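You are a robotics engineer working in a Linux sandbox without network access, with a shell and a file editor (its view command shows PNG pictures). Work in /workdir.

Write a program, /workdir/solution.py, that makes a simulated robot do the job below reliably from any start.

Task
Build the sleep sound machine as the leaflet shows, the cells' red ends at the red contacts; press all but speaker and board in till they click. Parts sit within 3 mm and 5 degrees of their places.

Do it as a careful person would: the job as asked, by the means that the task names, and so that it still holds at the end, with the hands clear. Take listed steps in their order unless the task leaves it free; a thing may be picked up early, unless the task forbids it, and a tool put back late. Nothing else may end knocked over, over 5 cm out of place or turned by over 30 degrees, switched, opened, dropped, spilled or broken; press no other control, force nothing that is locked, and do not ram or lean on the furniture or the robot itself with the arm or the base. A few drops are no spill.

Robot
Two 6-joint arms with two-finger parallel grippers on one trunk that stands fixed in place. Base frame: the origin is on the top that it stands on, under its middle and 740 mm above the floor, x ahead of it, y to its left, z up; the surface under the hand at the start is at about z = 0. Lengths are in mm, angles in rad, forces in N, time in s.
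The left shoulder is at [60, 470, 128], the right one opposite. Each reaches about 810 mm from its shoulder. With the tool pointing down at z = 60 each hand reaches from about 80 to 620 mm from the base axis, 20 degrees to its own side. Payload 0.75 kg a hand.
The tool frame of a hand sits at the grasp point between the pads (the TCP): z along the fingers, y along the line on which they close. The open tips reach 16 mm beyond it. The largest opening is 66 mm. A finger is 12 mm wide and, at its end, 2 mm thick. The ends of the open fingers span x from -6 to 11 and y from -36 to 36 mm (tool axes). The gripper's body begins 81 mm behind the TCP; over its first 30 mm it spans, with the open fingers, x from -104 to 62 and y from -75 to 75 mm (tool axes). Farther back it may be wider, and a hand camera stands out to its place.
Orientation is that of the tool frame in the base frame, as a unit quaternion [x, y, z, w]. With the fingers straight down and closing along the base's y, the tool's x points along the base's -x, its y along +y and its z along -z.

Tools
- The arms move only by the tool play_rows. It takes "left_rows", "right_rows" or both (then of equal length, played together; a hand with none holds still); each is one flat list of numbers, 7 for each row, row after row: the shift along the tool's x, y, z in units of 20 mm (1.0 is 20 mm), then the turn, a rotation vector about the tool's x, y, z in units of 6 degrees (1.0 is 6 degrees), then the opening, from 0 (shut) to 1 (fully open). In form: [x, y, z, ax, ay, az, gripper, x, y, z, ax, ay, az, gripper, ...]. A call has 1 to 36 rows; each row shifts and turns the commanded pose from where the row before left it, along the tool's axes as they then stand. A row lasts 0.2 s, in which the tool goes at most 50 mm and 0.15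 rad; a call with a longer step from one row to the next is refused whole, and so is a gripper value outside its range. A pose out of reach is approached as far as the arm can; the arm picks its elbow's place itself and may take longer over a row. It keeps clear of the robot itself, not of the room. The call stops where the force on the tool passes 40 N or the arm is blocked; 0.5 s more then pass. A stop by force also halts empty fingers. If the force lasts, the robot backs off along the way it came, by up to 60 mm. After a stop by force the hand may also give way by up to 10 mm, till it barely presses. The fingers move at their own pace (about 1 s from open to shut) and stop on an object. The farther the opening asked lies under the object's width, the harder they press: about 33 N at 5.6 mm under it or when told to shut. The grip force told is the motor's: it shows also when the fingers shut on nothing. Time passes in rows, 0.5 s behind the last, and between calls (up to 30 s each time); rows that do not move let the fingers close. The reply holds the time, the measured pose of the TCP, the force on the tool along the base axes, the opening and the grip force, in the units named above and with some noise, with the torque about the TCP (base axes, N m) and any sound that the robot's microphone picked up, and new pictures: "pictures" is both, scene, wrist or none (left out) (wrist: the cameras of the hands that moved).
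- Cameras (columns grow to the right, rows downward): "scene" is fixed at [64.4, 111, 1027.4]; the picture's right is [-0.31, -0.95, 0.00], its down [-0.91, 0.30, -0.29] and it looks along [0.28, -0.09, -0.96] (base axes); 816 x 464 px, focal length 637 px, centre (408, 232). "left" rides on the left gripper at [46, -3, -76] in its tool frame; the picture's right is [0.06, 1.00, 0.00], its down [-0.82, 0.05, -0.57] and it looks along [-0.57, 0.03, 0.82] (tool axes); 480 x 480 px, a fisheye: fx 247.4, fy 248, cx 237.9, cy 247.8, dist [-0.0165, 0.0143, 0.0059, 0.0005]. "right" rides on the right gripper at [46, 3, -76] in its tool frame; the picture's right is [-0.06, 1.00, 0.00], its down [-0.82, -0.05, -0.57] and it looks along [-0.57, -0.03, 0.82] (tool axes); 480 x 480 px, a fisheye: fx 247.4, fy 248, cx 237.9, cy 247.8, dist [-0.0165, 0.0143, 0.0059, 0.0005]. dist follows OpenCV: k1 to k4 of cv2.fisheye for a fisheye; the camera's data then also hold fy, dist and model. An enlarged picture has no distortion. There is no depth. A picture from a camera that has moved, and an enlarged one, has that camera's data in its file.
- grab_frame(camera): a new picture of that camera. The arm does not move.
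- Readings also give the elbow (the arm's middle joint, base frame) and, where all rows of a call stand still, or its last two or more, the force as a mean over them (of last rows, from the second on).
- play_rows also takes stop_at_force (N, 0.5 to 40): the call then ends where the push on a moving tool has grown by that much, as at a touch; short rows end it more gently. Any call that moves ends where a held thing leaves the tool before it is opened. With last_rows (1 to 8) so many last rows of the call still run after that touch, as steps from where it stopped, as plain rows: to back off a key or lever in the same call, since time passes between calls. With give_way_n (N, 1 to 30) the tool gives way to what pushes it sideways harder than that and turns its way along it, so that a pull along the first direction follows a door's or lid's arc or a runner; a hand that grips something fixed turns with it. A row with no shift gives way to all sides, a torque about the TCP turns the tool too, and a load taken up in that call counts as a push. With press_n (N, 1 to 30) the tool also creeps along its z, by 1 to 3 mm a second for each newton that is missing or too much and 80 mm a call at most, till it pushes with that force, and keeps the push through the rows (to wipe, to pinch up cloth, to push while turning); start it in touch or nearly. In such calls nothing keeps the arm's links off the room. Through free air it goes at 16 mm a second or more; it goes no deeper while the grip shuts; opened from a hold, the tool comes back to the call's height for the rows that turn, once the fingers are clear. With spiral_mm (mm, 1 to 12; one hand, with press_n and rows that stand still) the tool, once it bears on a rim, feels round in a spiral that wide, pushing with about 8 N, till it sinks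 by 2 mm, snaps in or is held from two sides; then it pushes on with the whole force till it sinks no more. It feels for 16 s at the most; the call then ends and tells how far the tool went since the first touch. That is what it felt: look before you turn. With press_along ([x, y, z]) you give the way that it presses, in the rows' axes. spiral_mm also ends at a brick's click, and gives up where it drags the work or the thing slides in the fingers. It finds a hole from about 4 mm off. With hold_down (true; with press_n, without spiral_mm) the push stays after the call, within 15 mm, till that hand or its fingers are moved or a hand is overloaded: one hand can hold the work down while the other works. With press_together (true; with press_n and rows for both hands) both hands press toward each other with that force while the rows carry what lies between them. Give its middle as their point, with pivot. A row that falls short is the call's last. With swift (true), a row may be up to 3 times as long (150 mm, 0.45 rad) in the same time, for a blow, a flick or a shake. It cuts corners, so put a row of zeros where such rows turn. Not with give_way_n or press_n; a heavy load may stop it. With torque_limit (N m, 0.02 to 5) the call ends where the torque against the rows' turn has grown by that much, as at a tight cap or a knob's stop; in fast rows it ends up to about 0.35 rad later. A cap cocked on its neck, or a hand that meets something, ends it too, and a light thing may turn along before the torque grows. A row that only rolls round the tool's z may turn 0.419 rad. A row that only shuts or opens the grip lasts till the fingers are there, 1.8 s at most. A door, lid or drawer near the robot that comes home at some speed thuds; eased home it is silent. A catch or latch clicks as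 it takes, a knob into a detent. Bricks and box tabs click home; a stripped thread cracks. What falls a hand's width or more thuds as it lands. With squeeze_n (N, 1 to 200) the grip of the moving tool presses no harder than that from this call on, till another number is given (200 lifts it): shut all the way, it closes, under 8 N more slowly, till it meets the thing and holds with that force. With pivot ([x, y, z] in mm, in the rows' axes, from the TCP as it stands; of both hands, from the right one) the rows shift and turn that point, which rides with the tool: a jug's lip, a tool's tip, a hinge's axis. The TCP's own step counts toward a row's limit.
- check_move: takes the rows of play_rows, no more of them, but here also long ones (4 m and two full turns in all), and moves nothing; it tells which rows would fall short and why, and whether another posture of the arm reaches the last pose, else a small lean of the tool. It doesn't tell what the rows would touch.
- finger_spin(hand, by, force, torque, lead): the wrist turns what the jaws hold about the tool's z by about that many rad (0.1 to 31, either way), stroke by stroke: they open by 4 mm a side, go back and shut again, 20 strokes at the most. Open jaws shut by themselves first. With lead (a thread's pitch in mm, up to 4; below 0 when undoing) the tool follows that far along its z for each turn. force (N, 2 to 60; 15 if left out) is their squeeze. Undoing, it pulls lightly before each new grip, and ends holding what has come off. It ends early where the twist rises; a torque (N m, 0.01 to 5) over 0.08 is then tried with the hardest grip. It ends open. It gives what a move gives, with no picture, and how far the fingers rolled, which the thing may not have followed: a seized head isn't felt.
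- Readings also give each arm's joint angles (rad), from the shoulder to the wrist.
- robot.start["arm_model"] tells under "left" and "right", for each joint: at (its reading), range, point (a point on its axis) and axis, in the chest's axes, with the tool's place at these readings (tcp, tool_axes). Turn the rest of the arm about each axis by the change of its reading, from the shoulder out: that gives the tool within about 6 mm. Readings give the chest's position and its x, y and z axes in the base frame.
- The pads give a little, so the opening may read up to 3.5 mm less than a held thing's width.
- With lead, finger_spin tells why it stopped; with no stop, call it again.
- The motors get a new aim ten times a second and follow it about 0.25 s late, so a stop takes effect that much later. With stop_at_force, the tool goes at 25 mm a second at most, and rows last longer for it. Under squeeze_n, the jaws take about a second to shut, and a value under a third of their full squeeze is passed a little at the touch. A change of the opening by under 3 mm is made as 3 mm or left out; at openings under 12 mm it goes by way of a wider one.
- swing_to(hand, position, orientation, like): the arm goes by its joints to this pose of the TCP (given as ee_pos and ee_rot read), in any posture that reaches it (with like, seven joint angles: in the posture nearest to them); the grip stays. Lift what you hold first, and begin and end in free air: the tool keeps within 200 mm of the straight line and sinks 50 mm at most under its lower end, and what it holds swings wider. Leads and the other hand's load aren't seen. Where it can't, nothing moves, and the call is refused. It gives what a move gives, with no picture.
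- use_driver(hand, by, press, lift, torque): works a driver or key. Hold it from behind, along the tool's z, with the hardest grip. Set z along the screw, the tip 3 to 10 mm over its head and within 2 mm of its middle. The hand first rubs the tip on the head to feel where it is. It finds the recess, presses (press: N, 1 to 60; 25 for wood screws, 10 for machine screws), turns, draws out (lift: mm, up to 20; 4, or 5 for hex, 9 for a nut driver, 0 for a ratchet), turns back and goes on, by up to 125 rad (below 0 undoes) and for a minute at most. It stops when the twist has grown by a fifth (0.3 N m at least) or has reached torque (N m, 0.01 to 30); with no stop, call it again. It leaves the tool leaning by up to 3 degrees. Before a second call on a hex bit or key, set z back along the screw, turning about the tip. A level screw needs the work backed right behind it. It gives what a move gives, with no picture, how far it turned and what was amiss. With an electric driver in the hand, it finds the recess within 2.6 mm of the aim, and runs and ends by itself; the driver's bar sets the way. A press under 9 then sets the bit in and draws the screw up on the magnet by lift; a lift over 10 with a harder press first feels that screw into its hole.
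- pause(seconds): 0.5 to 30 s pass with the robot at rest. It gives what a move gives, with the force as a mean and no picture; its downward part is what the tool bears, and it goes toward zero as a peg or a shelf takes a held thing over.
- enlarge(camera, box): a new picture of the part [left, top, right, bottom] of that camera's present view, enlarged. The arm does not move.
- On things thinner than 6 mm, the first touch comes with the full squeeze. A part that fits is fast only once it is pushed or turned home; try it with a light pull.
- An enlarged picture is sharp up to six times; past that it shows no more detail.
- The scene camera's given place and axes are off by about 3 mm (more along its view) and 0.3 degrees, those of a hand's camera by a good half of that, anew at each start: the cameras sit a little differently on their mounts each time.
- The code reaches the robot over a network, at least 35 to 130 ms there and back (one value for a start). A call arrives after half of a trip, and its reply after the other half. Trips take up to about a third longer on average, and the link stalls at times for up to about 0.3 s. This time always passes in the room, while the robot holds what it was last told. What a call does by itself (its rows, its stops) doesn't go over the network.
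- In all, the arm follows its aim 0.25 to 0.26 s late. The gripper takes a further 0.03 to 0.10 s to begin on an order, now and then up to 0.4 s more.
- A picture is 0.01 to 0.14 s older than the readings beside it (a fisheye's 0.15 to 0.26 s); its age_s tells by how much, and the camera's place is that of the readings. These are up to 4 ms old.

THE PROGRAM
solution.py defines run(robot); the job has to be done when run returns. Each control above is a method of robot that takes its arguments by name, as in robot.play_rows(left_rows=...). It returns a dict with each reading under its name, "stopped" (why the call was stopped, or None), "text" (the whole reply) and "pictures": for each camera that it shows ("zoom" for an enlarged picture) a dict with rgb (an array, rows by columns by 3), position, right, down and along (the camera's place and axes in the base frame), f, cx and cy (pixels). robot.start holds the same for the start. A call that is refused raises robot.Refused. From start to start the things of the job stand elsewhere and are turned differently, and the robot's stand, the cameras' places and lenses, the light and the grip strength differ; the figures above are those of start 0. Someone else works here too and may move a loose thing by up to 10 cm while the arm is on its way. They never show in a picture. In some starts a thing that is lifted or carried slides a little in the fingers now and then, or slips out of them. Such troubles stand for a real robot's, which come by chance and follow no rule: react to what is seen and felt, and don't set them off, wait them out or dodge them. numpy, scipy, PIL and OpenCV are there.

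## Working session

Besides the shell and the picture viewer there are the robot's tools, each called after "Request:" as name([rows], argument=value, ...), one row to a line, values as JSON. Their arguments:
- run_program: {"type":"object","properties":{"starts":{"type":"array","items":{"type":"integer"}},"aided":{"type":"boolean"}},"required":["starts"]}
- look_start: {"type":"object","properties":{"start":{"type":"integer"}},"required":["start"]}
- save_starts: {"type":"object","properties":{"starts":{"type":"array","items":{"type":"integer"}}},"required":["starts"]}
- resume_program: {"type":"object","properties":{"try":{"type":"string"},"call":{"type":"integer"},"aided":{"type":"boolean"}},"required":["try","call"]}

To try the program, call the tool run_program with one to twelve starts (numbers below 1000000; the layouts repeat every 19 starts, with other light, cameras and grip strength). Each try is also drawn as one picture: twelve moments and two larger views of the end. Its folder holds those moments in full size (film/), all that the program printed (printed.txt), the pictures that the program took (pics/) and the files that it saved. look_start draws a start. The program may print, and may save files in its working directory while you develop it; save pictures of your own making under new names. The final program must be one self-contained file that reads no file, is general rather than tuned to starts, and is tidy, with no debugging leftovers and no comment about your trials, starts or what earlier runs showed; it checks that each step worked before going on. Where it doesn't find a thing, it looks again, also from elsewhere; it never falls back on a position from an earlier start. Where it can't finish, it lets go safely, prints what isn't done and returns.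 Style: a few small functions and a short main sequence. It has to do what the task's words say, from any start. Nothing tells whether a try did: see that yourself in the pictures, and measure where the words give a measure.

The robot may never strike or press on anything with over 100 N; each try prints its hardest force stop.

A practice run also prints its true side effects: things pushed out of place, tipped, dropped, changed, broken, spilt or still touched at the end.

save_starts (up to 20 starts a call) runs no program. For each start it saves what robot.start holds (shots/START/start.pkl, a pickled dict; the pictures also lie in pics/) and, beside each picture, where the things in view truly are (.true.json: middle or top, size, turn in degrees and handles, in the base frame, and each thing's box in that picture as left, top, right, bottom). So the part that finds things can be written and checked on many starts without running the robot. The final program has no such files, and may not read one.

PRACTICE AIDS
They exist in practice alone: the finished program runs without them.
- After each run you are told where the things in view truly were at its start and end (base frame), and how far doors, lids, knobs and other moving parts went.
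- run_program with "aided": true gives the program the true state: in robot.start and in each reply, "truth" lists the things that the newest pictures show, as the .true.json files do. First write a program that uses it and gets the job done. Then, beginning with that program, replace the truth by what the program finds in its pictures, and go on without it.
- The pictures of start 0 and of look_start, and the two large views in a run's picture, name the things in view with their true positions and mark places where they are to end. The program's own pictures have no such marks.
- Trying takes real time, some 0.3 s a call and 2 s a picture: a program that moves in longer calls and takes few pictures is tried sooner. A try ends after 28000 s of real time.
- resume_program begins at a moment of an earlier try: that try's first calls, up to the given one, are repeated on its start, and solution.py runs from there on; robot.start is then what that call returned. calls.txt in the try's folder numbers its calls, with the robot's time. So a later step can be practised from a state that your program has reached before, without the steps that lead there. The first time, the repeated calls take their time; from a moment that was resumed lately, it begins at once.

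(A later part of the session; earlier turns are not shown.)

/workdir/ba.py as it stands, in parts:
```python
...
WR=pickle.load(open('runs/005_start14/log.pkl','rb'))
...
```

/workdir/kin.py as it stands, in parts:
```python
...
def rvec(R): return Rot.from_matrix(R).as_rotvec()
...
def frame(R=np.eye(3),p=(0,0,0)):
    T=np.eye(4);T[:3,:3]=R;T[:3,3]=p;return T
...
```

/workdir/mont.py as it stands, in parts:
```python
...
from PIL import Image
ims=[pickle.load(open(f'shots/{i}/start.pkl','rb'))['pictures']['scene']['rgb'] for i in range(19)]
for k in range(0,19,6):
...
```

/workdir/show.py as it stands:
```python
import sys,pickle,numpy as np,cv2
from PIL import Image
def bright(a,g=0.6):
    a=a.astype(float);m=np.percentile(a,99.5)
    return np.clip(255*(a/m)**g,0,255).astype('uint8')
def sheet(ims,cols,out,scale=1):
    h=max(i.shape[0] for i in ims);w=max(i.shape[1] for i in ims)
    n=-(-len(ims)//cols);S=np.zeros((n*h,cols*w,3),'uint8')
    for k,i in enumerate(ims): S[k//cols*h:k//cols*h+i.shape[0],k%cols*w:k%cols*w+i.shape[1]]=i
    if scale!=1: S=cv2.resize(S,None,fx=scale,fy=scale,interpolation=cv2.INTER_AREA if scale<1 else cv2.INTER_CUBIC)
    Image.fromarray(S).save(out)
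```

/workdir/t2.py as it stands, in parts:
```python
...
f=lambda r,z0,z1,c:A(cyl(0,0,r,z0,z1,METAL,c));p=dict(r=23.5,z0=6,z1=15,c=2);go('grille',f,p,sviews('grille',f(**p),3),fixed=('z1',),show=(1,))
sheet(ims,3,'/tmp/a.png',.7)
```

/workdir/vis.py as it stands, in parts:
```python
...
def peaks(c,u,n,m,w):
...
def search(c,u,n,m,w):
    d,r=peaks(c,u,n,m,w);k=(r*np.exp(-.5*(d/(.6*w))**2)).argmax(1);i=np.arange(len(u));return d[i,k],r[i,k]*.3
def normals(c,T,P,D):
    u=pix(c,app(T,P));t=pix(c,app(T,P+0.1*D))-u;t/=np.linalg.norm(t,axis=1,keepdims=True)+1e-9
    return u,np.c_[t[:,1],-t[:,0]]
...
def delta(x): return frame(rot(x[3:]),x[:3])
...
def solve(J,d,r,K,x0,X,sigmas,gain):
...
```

View /tmp/b.png

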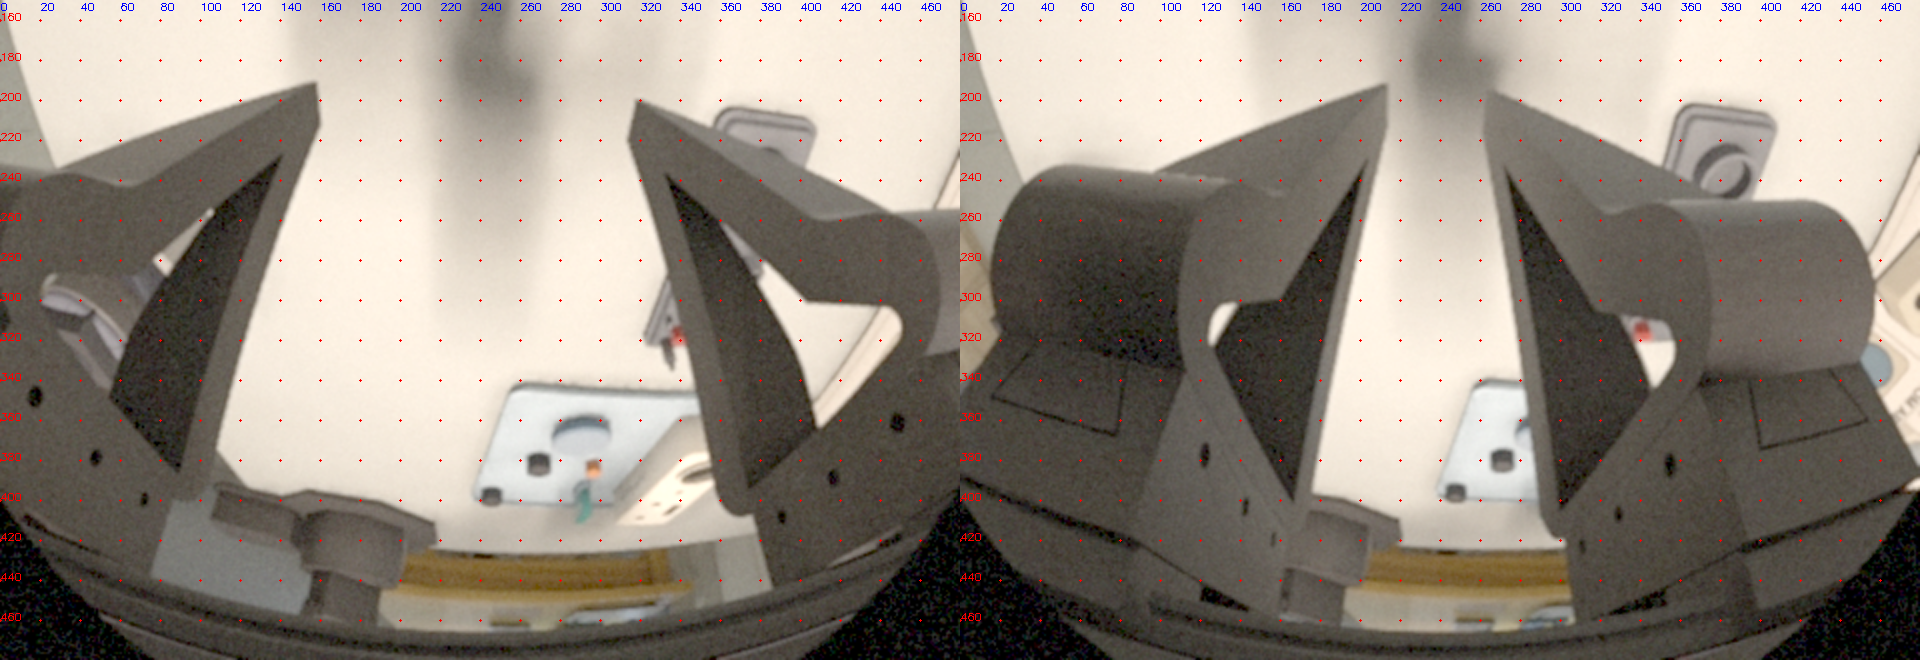

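```bash
cd /workdir; cat > t3.py <<'E'
from ba import *
def mount(h):
    s=SIDE[h];r=np.array([.0603*s,.9982,0]);a=np.array([-.5736,.0346*s,.8184]);return frame(np.c_[r,np.cross(a,r),a],[46.3,-2.75*s,-75.6])
def ray(c,u):
    K=np.array([[c['f'],0,c['cx']],[0,c['fy'],c['cy']],[0,0,1]]);return np.r_[cv2.fisheye.undistortPoints(np.array([[u]],float)+.5,K,c['dist'])[0,0],1]
if __name__=='__main__':
  c=WR[0]['full'];M=mount('left')
  for n,us in dict(A=[(157,191),(318,200)],B=[(159,212),(314,220)],C=[(108,375),(352,360)],E=[(66,243),(408,260)],F=[(140,227),(333,236)],G=[(92,385),(374,395)],H=[(78,279),(403,300)],hole1=[(48,379),(416,389)],hole2=[(17,348),(448,362)]).items():
    o=[]
    for u,y in zip(us,(-33,33)):
        d=M[:3,:3]@ray(c,u);o.append(M[:3,3]+d*(y-M[1,3])/d[1])
    print(n,*o)
  # bundle
  Ln=np.array([[[5.5,0,16],[-6,0,16]],[[-6,0,15],[-14,0,-45]],[[6,0,15],[20,0,-30]],[[6.3,2,15],[22,14,-35]],[[-1,0,0],[-8,0,-50]],[[0,0,0],[10,0,-35]]],float)
E
python3 t3.py
```

```text
A [  8.75 -33.    14.64] [ 8.42 33.   15.35]
B [ -0.82 -33.    14.61] [-0.73 33.   14.66]
C [-12.84 -33.   -51.96] [-11.5   33.   -45.34]
E [ 23.35 -33.   -44.19] [ 22.62  33.   -43.29]
F [  4.97 -33.    -7.62] [ 4.86 33.   -6.8 ]
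G [ -6.5  -33.   -58.01] [ -6.28  33.   -58.82]
H [ 14.97 -33.   -44.73] [ 15.63  33.   -47.63]
hole1 [  9.12 -33.   -64.5 ] [  8.15  33.   -64.28]
hole2 [ 18.95 -33.   -64.58] [ 17.96  33.   -64.36]
```

```bash
cd /workdir; cat > t4.py <<'E'
from t3 import *
# lines: endpoints (x, outward, z); free coordinate index for both ends
Ln=np.array([[[5.5,0,15],[-2,0,15]],[[-3.7,0,13],[-14,0,-45]],[[6.3,0,12],[20,0,-40]],[[6.3,2.6,13],[19,17,-35]],[[2,0,-11],[-8,0,-55]],[[3.5,0,-11],[12,0,-42]]],float)
NS=[6,24,20,24,16,12]
def fpts(Ln,g):
    P=[];D=[]
    for s in(-1,1):
        for (a,b),n in zip(Ln,NS):
            t=(np.arange(n)[:,None]+.5)/n;P.append((a+(b-a)*t+[0,g/2,0])*[1,s,1]);D.append(np.tile((b-a)*[1,s,1]/np.linalg.norm(b-a),(n,1)))
    return np.vstack(P),np.vstack(D)
POL=np.concatenate([np.repeat([1,1,0,-1,0,0],NS)*s for s in(1,-1)])
def ffit(c,T,Ln,g,prior=(1.5,1.5,1.5,.02,.02,.02),starts=150):
    K=np.diag(1/np.square(prior));T0=T;P,D=fpts(Ln,g)
    for rnd in range(3):
        u,n=normals(c,T,P,D);J=np.stack([((pix(c,app(delta(e*1e-4)@T,P))-u)*n).sum(1)/1e-4 for e in np.eye(6)],1)
        Dl=T@inv(T0);x0=np.r_[Dl[:3,3],rvec(Dl[:3,:3])];X=np.zeros((1,6));w=4
        if rnd==0: X=RNG.normal(size=(starts,6))*prior;w=20
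        d,r=peaks(c,u,n,0*P,w);x,hit,H=solve(J,d,r*np.where(POL,1,.4)[:,None],K,x0,X,(4,2.5,1.5,1) if rnd==0 else (1.5,.8),.5);T=delta(x)@T
    return T,hit.mean()
V=[]
for i in range(19):
    s=pickle.load(open(f'shots/{i}/start.pkl','rb'))
    for h in SIDE: V.append([h,[(s['pictures'][h],66.)],inv(mount(h))])
V.append(['left',[(l['full'],l['r']['left_gripper_width']) for l in WR[:4]],inv(mount('left'))])
free=[(0,0,2),(0,1,2)]+[(l,e,0) for l in(1,2,3,4,5) for e in(0,1)]+[(3,0,1),(3,1,1)]
for it in range(7):
    if it in(0,2,4):
        for v in V: v[2],q=ffit(v[1][0][0],inv(mount(v[0])),Ln,v[1][0][1]);print('%.2f'%q,end=' ')
    nf=len(free);N=nf+6*len(V);A=[];d=[];W=[];w=[5,4,4,3,2,2,2][it];x0=np.zeros(N)
    for i,(h,cs,T) in enumerate(V):
        Dl=T@mount(h);x0[nf+6*i:nf+6*i+6]=np.r_[Dl[:3,3],rvec(Dl[:3,:3])]
        for c,g in cs:
            P,D=fpts(Ln,g);u,n=normals(c,T,P,D);dd,r=search(c,u,n,0*P,w);J=np.zeros((len(u),N))
            for j,k in enumerate(free):
                L2=Ln.copy();L2[k]+=1e-3;J[:,j]=((pix(c,app(T,fpts(L2,g)[0]))-u)*n).sum(1)/1e-3
            for j,e in enumerate(np.eye(6)): J[:,nf+6*i+j]=((pix(c,app(delta(e*1e-4)@T,P))-u)*n).sum(1)/1e-4
            A.append(J);d.append(dd);W.append((r/.3)**2)
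    A=np.vstack(A);d=np.concatenate(d);W0=np.concatenate(W);K=np.diag([.05]*nf+[1/1.**2]*3*0+([1/1.**2]*3+[1/.015**2]*3)*len(V));x=np.zeros(N)
    for s in(w,w/2,w/3,w/4):
        W=W0/(1+((d-A@x)/s)**2)**2;x=np.linalg.solve(A.T@(W[:,None]*A)+K,A.T@(W*d)-K@x0)
    for j,k in enumerate(free): Ln[k]+=x[j]
    for i,v in enumerate(V): v[2]=delta(x[nf+6*i:nf+6*i+6])@v[2]
    print('rms',np.sqrt((W*(d-A@x)**2).sum()/W.sum()))
print(np.round(Ln,2).tolist())
X=(x0+x)[nf:].reshape(-1,6)*[1,1,1,57.3,57.3,57.3];print(X[:38:2].mean(0),X[:38:2].std(0),X[1:38:2].mean(0),X[1:38:2].std(0),X[-1],sep='\n')
ims=[]
for h,cs,T in V[-1:]+V[3:4]:
  for c,g in cs[::2]:
    im=cv2.resize(bright(c['rgb'],.45),None,fx=2,fy=2,interpolation=cv2.INTER_CUBIC)
    for u in pix(c,app(T,fpts(Ln,g)[0])): cv2.circle(im,tuple(np.round(u*2+.5).astype(int)),1,(255,0,0),-1)
    ims.append(im[360:800,60:900])
sheet(ims[:2],2,'/tmp/a.png')
E
python3 t4.py
```

```text
0.70 0.68 0.73 0.74 0.76 0.74 0.72 0.73 0.68 0.73 0.72 0.69 0.71 0.75 0.71 0.69 0.71 0.75 0.71 0.77 0.66 0.74 0.71 0.70 0.69 0.72 0.70 0.70 0.72 0.72 0.71 0.74 0.71 0.72 0.73 0.71 0.76 0.72 0.74 rms 0.2834468053778379
rms 0.24259062129701617
0.93 0.89 0.92 0.93 0.93 0.94 0.92 0.94 0.88 0.92 0.94 0.90 0.96 0.95 0.93 0.87 0.94 0.96 0.93 0.95 0.90 0.90 0.89 0.90 0.92 0.95 0.94 0.88 0.92 0.92 0.91 0.90 0.94 0.95 0.95 0.89 0.97 0.90 0.93 rms 0.24175658797787752
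rms 0.19921729767506072
0.93 0.89 0.93 0.93 0.93 0.95 0.92 0.94 0.88 0.92 0.94 0.90 0.96 0.96 0.93 0.87 0.94 0.96 0.93 0.95 0.90 0.90 0.89 0.90 0.93 0.95 0.95 0.88 0.92 0.92 0.91 0.91 0.94 0.96 0.96 0.89 0.97 0.90 0.93 rms 0.14783340099855063
rms 0.1465174493082415
rms 0.14657387471019998
[[[5.5, 0.0, 16.74], [-2.0, 0.0, 16.34]], [[-2.23, 0.0, 13.0], [-12.08, 0.0, -45.0]], [[9.44, 0.0, 12.0], [21.99, 0.0, -40.0]], [[9.08, 2.94, 13.0], [19.67, 19.97, -35.0]], [[3.06, 0.0, -11.0], [-5.41, 0.0, -55.0]], [[5.9, 0.0, -11.0], [14.28, 0.0, -42.0]]]
[-0.62 -0.26  0.85 -0.02  0.37  0.06]
[0.72 0.68 1.78 0.18 0.23 0.11]
[ 0.87  0.2  -0.89 -0.01 -0.35 -0.14]
[0.59 0.76 1.82 0.23 0.19 0.09]
[-0.64 -0.11 -0.16 -0.13  0.35 -0.01]
```

View /tmp/a.png

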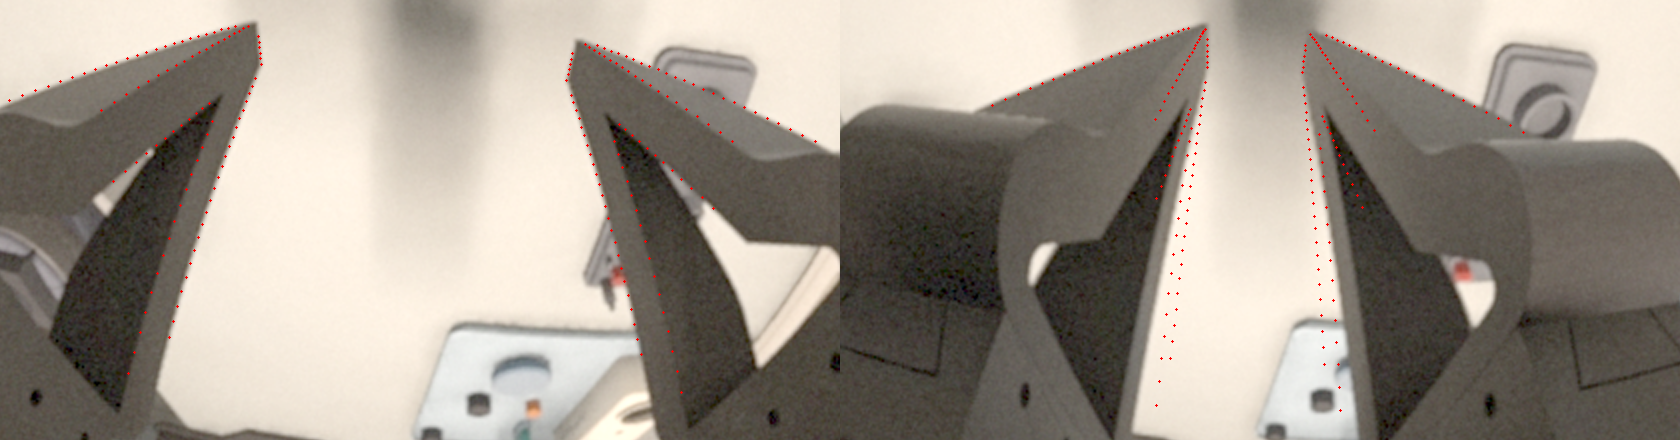

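```bash
cd /workdir; python3 - <<'E'
from t3 import *
from scipy.optimize import least_squares
c=WR[0]['full'];T=delta(np.array([-.64,-.11,-.16,0,.006,0]))@inv(mount('left'))
for n,us in dict(A=[(157,191),(318,200),(213,192),(264,195)],B=[(159,212),(314,220),(213,213),(262,216)],F=[(140,227),(333,236),(204,229),(273,233)],G=[(92,385),(374,395),(168,400),(300,405)],H=[(78,279),(403,300),(160,299),(318,305)],hole1=[(48,379),(416,389),(122,377),(354,382)]).items():
    f=lambda p:(pix(c,app(T,np.array([[p[0],s*(g/2+p[1]),p[2]] for g in(66,20) for s in(-1,1)])))-us).ravel()
    o=least_squares(f,[0,0,0.]);print(n,o.x,np.abs(o.fun).max())
E
```

```text
A [ 8.26  0.15 15.55] 0.2636937391409333
B [-1.01  0.12 15.05] 0.5277541819648945
F [ 2.51  1.79 -3.52] 1.438354754425859
G [-17.54   7.02 -54.72] 3.3183143727210336
H [  8.54   6.67 -40.96] 6.979635610322362
hole1 [-14.23  20.66 -54.07] 12.180879883440355
```

```bash
cd /workdir && ls && cat kin.py dev.py
```

```text
__pycache__
ba.py
base.py
dev.py
kin.py
mont.py
pics
runs
shots
show.py
solution.py
start0
t1.py
t2.py
t3.py
t4.py
vis.py
import numpy as np
from scipy.spatial.transform import Rotation as Rot
def rot(v): return Rot.from_rotvec(v).as_matrix()
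def rvec(R): return Rot.from_matrix(R).as_rotvec()
def Rx(a): c,s=np.cos(a),np.sin(a); return np.array([[1,0,0],[0,c,-s],[0,s,c]])
def Ry(a): c,s=np.cos(a),np.sin(a); return np.array([[c,0,s],[0,1,0],[-s,0,c]])
def Rz(a): c,s=np.cos(a),np.sin(a); return np.array([[c,-s,0],[s,c,0],[0,0,1]])
def frame(R=np.eye(3),p=(0,0,0)):
    T=np.eye(4);T[:3,:3]=R;T[:3,3]=p;return T
SIDE={'left':1,'right':-1}
def fk(h,q,L=(59.55,300,300,199.65),full=False):
    s=SIDE[h];p=np.array([60,470.*s,128])
    R=Rz(-s*q[0]);ax=[np.array([0,0,-s*1.])];pt=[p]
    ax.append(R[:,1]);pt.append(p);R=R@Ry(q[1]);p=p+R@[L[0],0,L[1]]
    ax.append(R[:,1]);pt.append(p);R=R@Ry(q[2]);p=p+R@[0,0,L[2]]
    ax.append(-s*R[:,2]);pt.append(p);R=R@Rz(-s*q[3])
    ax.append(R[:,1]);pt.append(p);R=R@Ry(q[4])
    ax.append(-s*R[:,2]);pt.append(p);R=R@Rz(-s*q[5])
    T=frame(R,p+R[:,2]*L[3])
    return (T,np.array(ax),np.array(pt)) if full else T
def joints(r,h): return np.array(r[h+'_joint angles'])[[0,1,3,4,5,6]]
def tcp(r,h): return frame(Rot.from_quat(r[h+'_ee_rot']).as_matrix(),r[h+'_ee_pos'])
def ik(h,T,L=(59.55,300,300,199.65)):
    s=SIDE[h];w=T[:3,3]-L[3]*T[:3,2]-[60,470*s,128]
    q0=-s*np.arctan2(w[1],w[0]);r=np.hypot(w[0],w[1]);d=np.linalg.norm(w);a=np.hypot(L[0],L[1])
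    up=np.arctan2(r,w[2])-np.arccos(np.clip((a*a+d*d-L[2]**2)/(2*a*d),-1,1))
    fore=np.arctan2(r-a*np.sin(up),w[2]-a*np.cos(up));q1=up-np.arctan2(L[0],L[1])
    M=(Rz(-s*q0)@Ry(fore)).T@T[:3,:3]
    return np.array([q0,q1,fore-q1,-s*np.arctan2(M[1,2],M[0,2]),np.arccos(np.clip(M[2,2],-1,1)),-s*np.arctan2(M[2,1],-M[2,0])])
def inv(T): return frame(T[:3,:3].T,-T[:3,:3].T@T[:3,3])
def down(yaw,pitch=0): return Rz(np.radians(yaw))@np.diag([-1.,1,-1])@Ry(np.radians(pitch))
import numpy as np,pickle,cv2
from kin import *
from base import proj,truth,CAMP
np.set_printoptions(suppress=True,precision=2,linewidth=200)
class Bot:
    def __init__(s,robot):
        s.robot=robot;s.r=robot.start;s.log=[];s.moves=[]
        s.cmd={h:tcp(s.r,h) for h in SIDE};s.g={h:s.r[h+'_gripper_width']/66 for h in SIDE}
        s.g={h:min(1,g) for h,g in s.g.items()}
    def play(s,h,Ts,g=None,**k):
        if g is not None: s.g[h]=g
        for i in range(0,len(Ts),36):
            rows=[]
            for T in Ts[i:i+36]:
                D=inv(s.cmd[h])@T;rows+=list(D[:3,3]/20)+list(rvec(D[:3,:3])/np.radians(6))+[s.g[h]];s.cmd[h]=T
            s.r=s.robot.play_rows(**{h+'_rows':[float(x) for x in rows]},**k)
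            if s.r['stopped']:
                print('STOP',s.r['stopped']);s.cmd[h]=tcp(s.r,h);break
        s.moves.append((h,ik(h,s.cmd[h]),joints(s.r,h),tcp(s.r,h),s.r[h+'_ft_force']))
    def go(s,h,T,g=None,step=35,**k):
        q0,q1=ik(h,s.cmd[h]),ik(h,T)
        n=int(max(np.linalg.norm(T[:3,3]-s.cmd[h][:3,3])/step,np.abs(q1-q0).sum()/0.13))+1
        s.play(h,[fk(h,q0+(q1-q0)*(i+1)/n) for i in range(n)],g,**k)
    def line(s,h,T,g=None,step=10,**k):
        A=s.cmd[h];rv=rvec(A[:3,:3].T@T[:3,:3]);n=int(max(np.linalg.norm(T[:3,3]-A[:3,3])/step,np.linalg.norm(rv)/0.1))+1
        s.play(h,[frame(A[:3,:3]@rot(rv*(i+1)/n),A[:3,3]+(T[:3,3]-A[:3,3])*(i+1)/n) for i in range(n)],g,**k)
    def err(s,h,T):
        M=tcp(s.r,h);return np.r_[M[:3,3]-T[:3,3],np.degrees(rvec(M[:3,:3]@T[:3,:3].T))]
    def shot(s,h,P,rad,name,full=True):
        f=s.robot.grab_frame(camera=h); c=f['pictures'][h]
        u=proj(c,P)[0]; w=c['f']*rad/np.linalg.norm(P-c['position']);H,W=c['rgb'].shape[:2]
        z=s.robot.enlarge(camera=h,box=[int(max(0,u[0]-w)),int(max(0,u[1]-w)),int(min(W,u[0]+w)),int(min(H,u[1]+w))])
        s.log.append(dict(name=name,h=h,full=c,zoom=z['pictures']['zoom'],truth=f.get('truth'),r={k:v for k,v in s.r.items() if k!='pictures'}))
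        return f
    def save(s): pickle.dump(s.log,open('log.pkl','wb'));pickle.dump(s.moves,open('moves.pkl','wb'))
```

```bash
cd /workdir && cat vis.py ba.py t3.py show.py
```

```text
import numpy as np,cv2
from kin import *
NONE,DARK,RED,GREEN,PURPLE,METAL,CREAM,BLUE,TEAL,ORANGE,HOLE,PALE=range(12)
TINT=np.array([[0,0,0],[-1,-1,-1],[1.2,-.6,-.6],[-.9,.9,0],[.2,-.9,.7],[0,0,0],[.25,0,-.25],[-.6,-.2,.2],[-.9,.45,.45],[1.1,0,-1.1],[-1,-1,-1],[-.2,0,.2]])
def app(T,P): return np.asarray(P,float)@T[:3,:3].T+T[:3,3]
def campose(c): return frame(np.c_[c['right'],c['down'],c['along']],c['position'])
def pix(c,P):
    x,y,z=P[...,0],P[...,1],P[...,2]
    if c.get('model')=='fisheye':
        r=np.hypot(x,y)+1e-9;t=np.arctan2(r,z);k=c['dist'];s=t*(1+k[0]*t**2+k[1]*t**4+k[2]*t**6+k[3]*t**8)/r
    else: s=1/np.maximum(z,1.)
    return np.stack([c['cx']+c['f']*s*x,c['cy']+c.get('fy',c['f'])*s*y],-1)-0.5
def outline(s,step):
    x,y,a,b,r=s[:5];out=[]
    for k,(sx,sy) in enumerate([(1,1),(-1,1),(-1,-1),(1,-1)]):
        n=int(np.ceil(r*np.pi/2/step)) if r>0.6 else 0
        if abs(a-r)+abs(b-r)<.01: n=max(n,3)
        for t in (np.arange(n)+.5)/max(n,1)*np.pi/2+k*np.pi/2: out.append((sx,sy,np.cos(t),np.sin(t)))
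        L=2*((a if k%2==0 else b)-r);n=int(round(L/step)) if L>0.5 else 0
        for t in (np.arange(n)+.5)/max(n,1)*2-1: out.append([(-t,1,0,1),(-1,-t,-1,0),(t,-1,0,-1),(1,t,1,0)][k])
    return np.array(out).reshape(-1,4)
AROUND=np.array([[np.cos(t),np.sin(t)] for t in (np.arange(180)+.5)*np.pi/90])
def rim(s): return s[:2]+np.sign(AROUND)*(s[2:4]-s[4])+s[4]*AROUND
def samples(S,eye,step):
    """rows: solid, tx,ty,nx,ny,zf, vertical"""
    out=[]
    for i,s in enumerate(S):
        o=outline(s,step);f=((eye[:2]-s[:2]-o[:,:2]*(s[2:4]-s[4])-s[4]*o[:,2:])*o[:,2:]).sum(1)
        rims=[(1,1,(f+s[8]+eye[2]-s[6]>0 if s[8] else f>0)|(eye[2]>s[6]))]
        if s[6]>s[5]: rims.append((0,0,(f>0)|(eye[2]<s[5])))
        if s[8]: rims.append((1,0,(f>0)|(f+s[8]+eye[2]-s[6]>0)))
        if s[9]: rims=[(1,1,(f+s[8]+eye[2]-s[6]>0)^(eye[2]>s[6])),rims[1],(1,0,(f>0)^(f+s[8]+eye[2]-s[6]>0))]
        for zf,top,seen in rims:
            k=o[seen];out.append(np.c_[np.full(len(k),i),k,np.tile([zf,0,top],(len(k),1))])
        n=int(abs(s[6]-s[5]-s[8])/step)
        if n:
            f=((rim(s)-eye[:2])*AROUND).sum(1)
            for j in np.nonzero(f*np.roll(f,1)<0)[0]:
                out.append(np.array([[i,*np.sign(AROUND[j]),*AROUND[j],z,1,0] for z in (np.arange(n)+.5)/n]))
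    return np.vstack(out)
def points(S,E):
    s=S[E[:,0].astype(int)]
    P=np.c_[s[:,:2]+E[:,1:3]*(s[:,2:4]-s[:,4:5])+(s[:,4:5]-s[:,8:9]*E[:,7:8])*E[:,3:5],s[:,5]+E[:,5]*(s[:,6]-s[:,8]-s[:,5])+s[:,8]*E[:,7]]
    D=np.where(E[:,6:7]>0,[[0,0,1.]],np.c_[-E[:,4],E[:,3],0*E[:,3]])
    return P,D
def paint(c,S,T):
    eye=inv(T)[:3,3];order=np.lexsort((-np.linalg.norm(S[:,:2]-eye[:2],axis=1),S[:,6]>S[:,5],np.round(S[:,5]*(1 if eye[2]>S[:,5].mean() else -1))))
    im=np.zeros(c['rgb'].shape[:2],np.uint8)
    for k,i in enumerate(order):
        s=S[i];o=rim(s)[::4];P=np.vstack([np.c_[o-k*AROUND[::4],0*o[:,0]+z] for z,k in((s[5],0),(s[6]-s[8],0),(s[6],s[8]))])
        cv2.fillConvexPoly(im,cv2.convexHull(np.round(np.clip(pix(c,app(T,P)),-5e3,5e3)*16).astype(np.int32)),k+1,shift=4)
    return im,order
def feat(c):
    if 'noise' not in c:
        F=c['feat']=cv2.GaussianBlur(c['rgb'].astype(np.float32),(0,0),0.6);B=cv2.blur(F,(1,7))
        c['noise']=max(.5,np.median(np.linalg.norm(B[:,2:]-B[:,:-2],axis=2)))
    return c['feat']
def grab(F,U): return cv2.remap(F,U.reshape(len(U),-1,2).astype(np.float32),None,cv2.INTER_LINEAR,borderMode=cv2.BORDER_REPLICATE).reshape(U.shape[:-1]+(-1,))
def respond(g,m):
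    a=np.linalg.norm(m,axis=-1);mag=np.linalg.norm(g,axis=-1);s=(g*m).sum(-1)/np.maximum(a,1e-6)
    return np.where(a>0,np.maximum(s,0),mag)
def peaks(c,u,n,m,w):
    o=np.arange(-w-1.5,w+1.6,0.5);t=np.c_[-n[:,1],n[:,0]]
    U=u[:,None,None]+o[None,:,None,None]*n[:,None,None]+np.arange(-3,3.1,1.5)[None,None,:,None]*t[:,None,None]
    p=grab(feat(c),U).mean(2);g=np.linalg.norm(p[:,4:]-p[:,:-4],axis=2);o=o[3:-3]
    lg=np.log((p[:,4:]+8)/(p[:,:-4]+8))[:,1:-1];a,b,cc=g[:,:-2],g[:,1:-1],g[:,2:]
    agree=respond(lg,m[:,None])/(np.linalg.norm(lg,axis=2)+1e-9);r=b*np.minimum(1,agree*2.5)
    r=((b>=cc)&(b>a))*r*r/(r*r+(4*c['noise'])**2)*(1+.5*np.minimum(r/(30*c['noise']),1))
    d=o+0.25*np.clip((a-cc)/np.minimum(a-2*b+cc,-1e-9),-1,1);k=np.argsort(-r,axis=1)[:,:6]
    return np.take_along_axis(d,k,1),np.take_along_axis(r,k,1)
def search(c,u,n,m,w):
    d,r=peaks(c,u,n,m,w);k=(r*np.exp(-.5*(d/(.6*w))**2)).argmax(1);i=np.arange(len(u));return d[i,k],r[i,k]*.3
def normals(c,T,P,D):
    u=pix(c,app(T,P));t=pix(c,app(T,P+0.1*D))-u;t/=np.linalg.norm(t,axis=1,keepdims=True)+1e-9
    return u,np.c_[t[:,1],-t[:,0]]
def visible(c,S,T,step,occ=None):
    E=samples(S,inv(T)[:3,3],step);u,n=normals(c,T,*points(S,E));H,W=c['rgb'].shape[:2]
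    ok=(u>4).all(1)&(u<[W-5,H-5]).all(1);E,u,n=E[ok],u[ok],n[ok]
    im,order=paint(c,S,T);rank=np.argsort(order)+1
    at=lambda im,u:im[np.round(u[:,1]).astype(int),np.round(u[:,0]).astype(int)]
    a,b=at(im,u+1.6*n),at(im,u-1.6*n);own=rank[E[:,0].astype(int)]
    ok=(a<=own)&(b<=own);mat=np.r_[0,S[order,7]].astype(int)
    if occ is not None: ok&=at(occ,u)==0
    return E[ok],(TINT[mat[a]]-TINT[mat[b]])[ok]
def delta(x): return frame(rot(x[3:]),x[:3])
RNG=np.random.default_rng(0)
def solve(J,d,r,K,x0,X,sigmas,gain):
    grid=np.arange(-60,61)*max(np.abs(d).max()+3,6)/60;i=np.arange(len(J));JJ=(J[:,:,None]*J[:,None]).reshape(len(J),-1)
    for s in sigmas:
        like=r[:,None]*np.exp(-.5*((grid[None,:,None]-d[:,None])/s)**2);Wt=like.max(2);Dt=np.take_along_axis(d,like.argmax(2),1)
        for _ in range(3):
            k=np.clip(np.round(X@J.T/(grid[1]-grid[0])).astype(int)+60,0,120);W=Wt[i,k]*gain/s**2
            X=np.linalg.solve((W@JJ).reshape(-1,6,6)+K,((W*Dt[i,k])@J-K@x0)[...,None])[...,0]
        hit=(r*np.exp(-.5*(((X@J.T)[...,None]-d)/s)**2)).max(2)
        keep=np.argsort(-(gain*hit.sum(1)-.5*(((X+x0)@K)*(X+x0)).sum(1)))[:max(1,len(X)//2)];X=X[keep]
    return X[0],hit[keep[0]],(W[keep[0]]@JJ).reshape(6,6)
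def fit(c,S,T,prior,step=2,occ=None,starts=120):
    K=np.diag(1/np.square(prior)) if np.ndim(prior)==1 else np.linalg.inv(prior);T0=T
    for rnd in range(3):
        E,m=visible(c,S,T,step,occ);P,D=points(S,E);u,n=normals(c,T,P,D)
        J=np.stack([((pix(c,app(T@delta(e*1e-4),P))-u)*n).sum(1)/1e-4 for e in np.eye(6)],1)
        Dl=inv(T0)@T;x0=np.r_[Dl[:3,3],rvec(Dl[:3,:3])];X=np.zeros((1,6));w=4
        if rnd==0:
            X=RNG.multivariate_normal(np.zeros(6),np.linalg.inv(K),starts);X[0]=0;w=int(np.clip(2.5*np.percentile((X@J.T).std(0),80),5,30))
        d,r=peaks(c,u,n,m,w)
        x,hit,H=solve(J,d,r,K,x0,X,(w/5+1,w/12+1,1.2,.8) if rnd==0 else (1.5,.8) if rnd==1 else (.8,.6),.5)
        T=T@delta(x)
    return T,dict(E=E,hit=hit,q=hit.mean(),H=H,n=len(hit))
def shift(c,S,T,rad,step=3,occ=None,yaws=(0,)):
    F=cv2.GaussianBlur(np.log(feat(c)+8),(0,0),2);G=np.dstack([cv2.Sobel(F,-1,1,0),cv2.Sobel(F,-1,0,1)])/8
    o=np.stack(np.meshgrid(*[np.arange(-rad,rad+1,3.)]*2),-1).reshape(-1,2);best=(-1,)
    for y in yaws:
        Ty=T@frame(Rz(np.radians(y)));E,m=visible(c,S,Ty,step,occ);k=m.any(1)|(m.any(1).mean()<.3);P,D=points(S,E[k]);u,n=normals(c,Ty,P,D)
        g=grab(G,u[None]+o[:,None]);s=np.minimum(respond(g[...,:3]*n[:,:1]+g[...,3:]*n[:,1:],m[k]),0.15).mean(1)
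        if s.max()>best[0]: best=(s.max(),o[s.argmax()],Ty,P)
    _,b,T,P=best;p=app(T,P.mean(0));p2=p+np.r_[b*p[2]/c['f'],0]
    return frame(rot(np.cross(p/np.linalg.norm(p),p2/np.linalg.norm(p2))))@T
def box(x,y,a,b,z0,z1,m,r=0,c=0,soft=0): return [x,y,a,b,r,z0,z1,m,c,soft]
def cyl(x,y,r,z0,z1,m,c=0,soft=0): return [x,y,r,r,r,z0,z1,m,c,soft]
def draw(c,S,T,sc=2,step=1,im=None,col=(255,255,0),occ=None):
    from show import bright
    if im is None: im=cv2.resize(bright(c['rgb']),None,fx=sc,fy=sc,interpolation=cv2.INTER_CUBIC)
    E,m=visible(c,S,T,step,occ)
    for u,k in zip(pix(c,app(T,points(S,E)[0])),m.any(1)): cv2.circle(im,tuple(np.round((u+.5)*sc-.5).astype(int)),0 if sc<2 else 1,col if k else (0,200,255),-1)
    return im
def ortho(c,T,z,a,b,k=6):
    from show import bright
    X,Y=np.meshgrid(np.arange(-a,a,1/k),np.arange(b,-b,-1/k));U=pix(c,app(T,np.stack([X,Y,0*X+z],-1)))
    im=cv2.remap(bright(c['rgb']),U.astype(np.float32),None,cv2.INTER_CUBIC)
    for x in range(-int(a//10)*10,int(a),10):
        cv2.putText(im,str(x),(int((x+a)*k)+1,10),0,.35,(0,0,255))
        for y in range(-int(b//10)*10,int(b),10): cv2.circle(im,(int((x+a)*k),int((b-y)*k)),1,(0,0,255),-1)
    return im
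def truepose(t,z=None):
    return frame(Rz(np.radians(t['yaw'])),[*t['centre'][:2],t['foot_top_z'][0] if z is None else z])
from vis import *
from scipy.optimize import least_squares
def bundle(make,par,free,views,rounds=(4,3,2,2,1.5),step=1.2,sig=2.):
    """views: list of [cam,T,occ]; par dict"""
    par=dict(par)
    for w in rounds:
        S=make(**par);dS=[(make(**{**par,k:par[k]+1e-3})-S) for k in free];nf=len(free);N=nf+6*len(views)
        A=[];d=[];W0=[]
        for i,v in enumerate(views):
            c,T,occ=v[:3];E,m=visible(c,S,T,step,occ);P,D=points(S,E);u,n=normals(c,T,P,D);dd,g=search(c,u,n,m,w)
            J=np.zeros((len(u),N))
            for j in range(nf): J[:,j]=((pix(c,app(T,points(S+dS[j],E)[0]))-u)*n).sum(1)/1e-3
            for j,e in enumerate(np.eye(6)): J[:,nf+6*i+j]=((pix(c,app(T@delta(e*1e-4),P))-u)*n).sum(1)/1e-4
            A.append(J);d.append(dd);W0.append(np.minimum(g/0.3,1)**2)
        A=np.vstack(A);d=np.concatenate(d);W0=np.concatenate(W0);x=np.zeros(N)
        K=np.diag([1/sig**2]*nf+sum([list(1/np.square(v[3])) if len(v)>3 else [.01]*3+[100]*3 for v in views],[]))
        for s in (w,w/2,w/3,w/4):
            W=W0/(1+((d-A@x)/max(s,.5))**2)**2;H=A.T@(W[:,None]*A)+K;x=np.linalg.solve(H,A.T@(W*d))
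        for j,k in enumerate(free): par[k]+=x[j]
        for i,v in enumerate(views): v[1]=v[1]@delta(x[nf+6*i:nf+6*i+6])
    sd=np.sqrt(np.diag(np.linalg.inv(H)))*.4
    print('rms',np.sqrt((W*(d-A@x)**2).sum()/W.sum()),'w',W.mean());print(', '.join('%s=%.2f(%.2f)'%(k,par[k],sd[j]) for j,k in enumerate(free)))
    return par
def fingermask(c,h,g=33):
    im=np.zeros(c['rgb'].shape[:2],np.uint8)
    s=SIDE[h];M=frame(np.c_[[.06*s,.998,0],[-.817,.049*s,-.574],[-.574,.0345*s,.818]],[46,-3*s,-76])
    for y in (-1,1):
        P=np.array([[9,y*(g-3),18],[-9,y*(g-3),18],[9,y*(g+5),18],[-20,y*(g-3),-50],[18,y*(g+35),-40],[-20,y*(g+35),-40],[14,y*(g-3),-40]])
        cv2.fillConvexPoly(im,cv2.convexHull(np.clip(pix(c,app(inv(M),P)),-5e3,5e3).astype(np.int32)),1)
    return im
import glob,pickle
from show import *
np.set_printoptions(suppress=True,precision=2,linewidth=200)
SC=sum([pickle.load(open(f,'rb')) for f in sorted(glob.glob('runs/006_*/log.pkl'))],[])
WR=pickle.load(open('runs/005_start14/log.pkl','rb'))
def sviews(name,S,rad=40,z=None,pre=np.eye(4)):
    V=[]
    for l in SC:
        if name not in l['name']: continue
        c=l['zoom'];T=shift(c,S,inv(campose(c))@truepose(l['t'],z)@pre,rad);V.append([c,T,None,(2,2,2,.001,.001,.005)])
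    return V
def wviews(name,S,rad=60,z=None,pre=np.eye(4),yaws=(0,2,4,6),key=None):
    V=[]
    for l in WR:
        if l['name']!=name: continue
        c=l['zoom'];t=[t for t in l['truth'] if (key or name) in t['name']][0];occ=fingermask(c,l['h'])
        V.append([c,shift(c,S,inv(campose(c))@truepose(t,z)@pre,rad,occ=occ,yaws=yaws),occ])
    return V
from ba import *
def mount(h):
    s=SIDE[h];r=np.array([.0603*s,.9982,0]);a=np.array([-.5736,.0346*s,.8184]);return frame(np.c_[r,np.cross(a,r),a],[46.3,-2.75*s,-75.6])
def ray(c,u):
    K=np.array([[c['f'],0,c['cx']],[0,c['fy'],c['cy']],[0,0,1]]);return np.r_[cv2.fisheye.undistortPoints(np.array([[u]],float)+.5,K,c['dist'])[0,0],1]
if __name__=='__main__':
  c=WR[0]['full'];M=mount('left')
  for n,us in dict(A=[(157,191),(318,200)],B=[(159,212),(314,220)],C=[(108,375),(352,360)],E=[(66,243),(408,260)],F=[(140,227),(333,236)],G=[(92,385),(374,395)],H=[(78,279),(403,300)],hole1=[(48,379),(416,389)],hole2=[(17,348),(448,362)]).items():
    o=[]
    for u,y in zip(us,(-33,33)):
        d=M[:3,:3]@ray(c,u);o.append(M[:3,3]+d*(y-M[1,3])/d[1])
    print(n,*o)
  # bundle
  Ln=np.array([[[5.5,0,16],[-6,0,16]],[[-6,0,15],[-14,0,-45]],[[6,0,15],[20,0,-30]],[[6.3,2,15],[22,14,-35]],[[-1,0,0],[-8,0,-50]],[[0,0,0],[10,0,-35]]],float)
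import sys,pickle,numpy as np,cv2
from PIL import Image
def bright(a,g=0.6):
    a=a.astype(float);m=np.percentile(a,99.5)
    return np.clip(255*(a/m)**g,0,255).astype('uint8')
def sheet(ims,cols,out,scale=1):
    h=max(i.shape[0] for i in ims);w=max(i.shape[1] for i in ims)
    n=-(-len(ims)//cols);S=np.zeros((n*h,cols*w,3),'uint8')
    for k,i in enumerate(ims): S[k//cols*h:k//cols*h+i.shape[0],k%cols*w:k%cols*w+i.shape[1]]=i
    if scale!=1: S=cv2.resize(S,None,fx=scale,fy=scale,interpolation=cv2.INTER_AREA if scale<1 else cv2.INTER_CUBIC)
    Image.fromarray(S).save(out)
```

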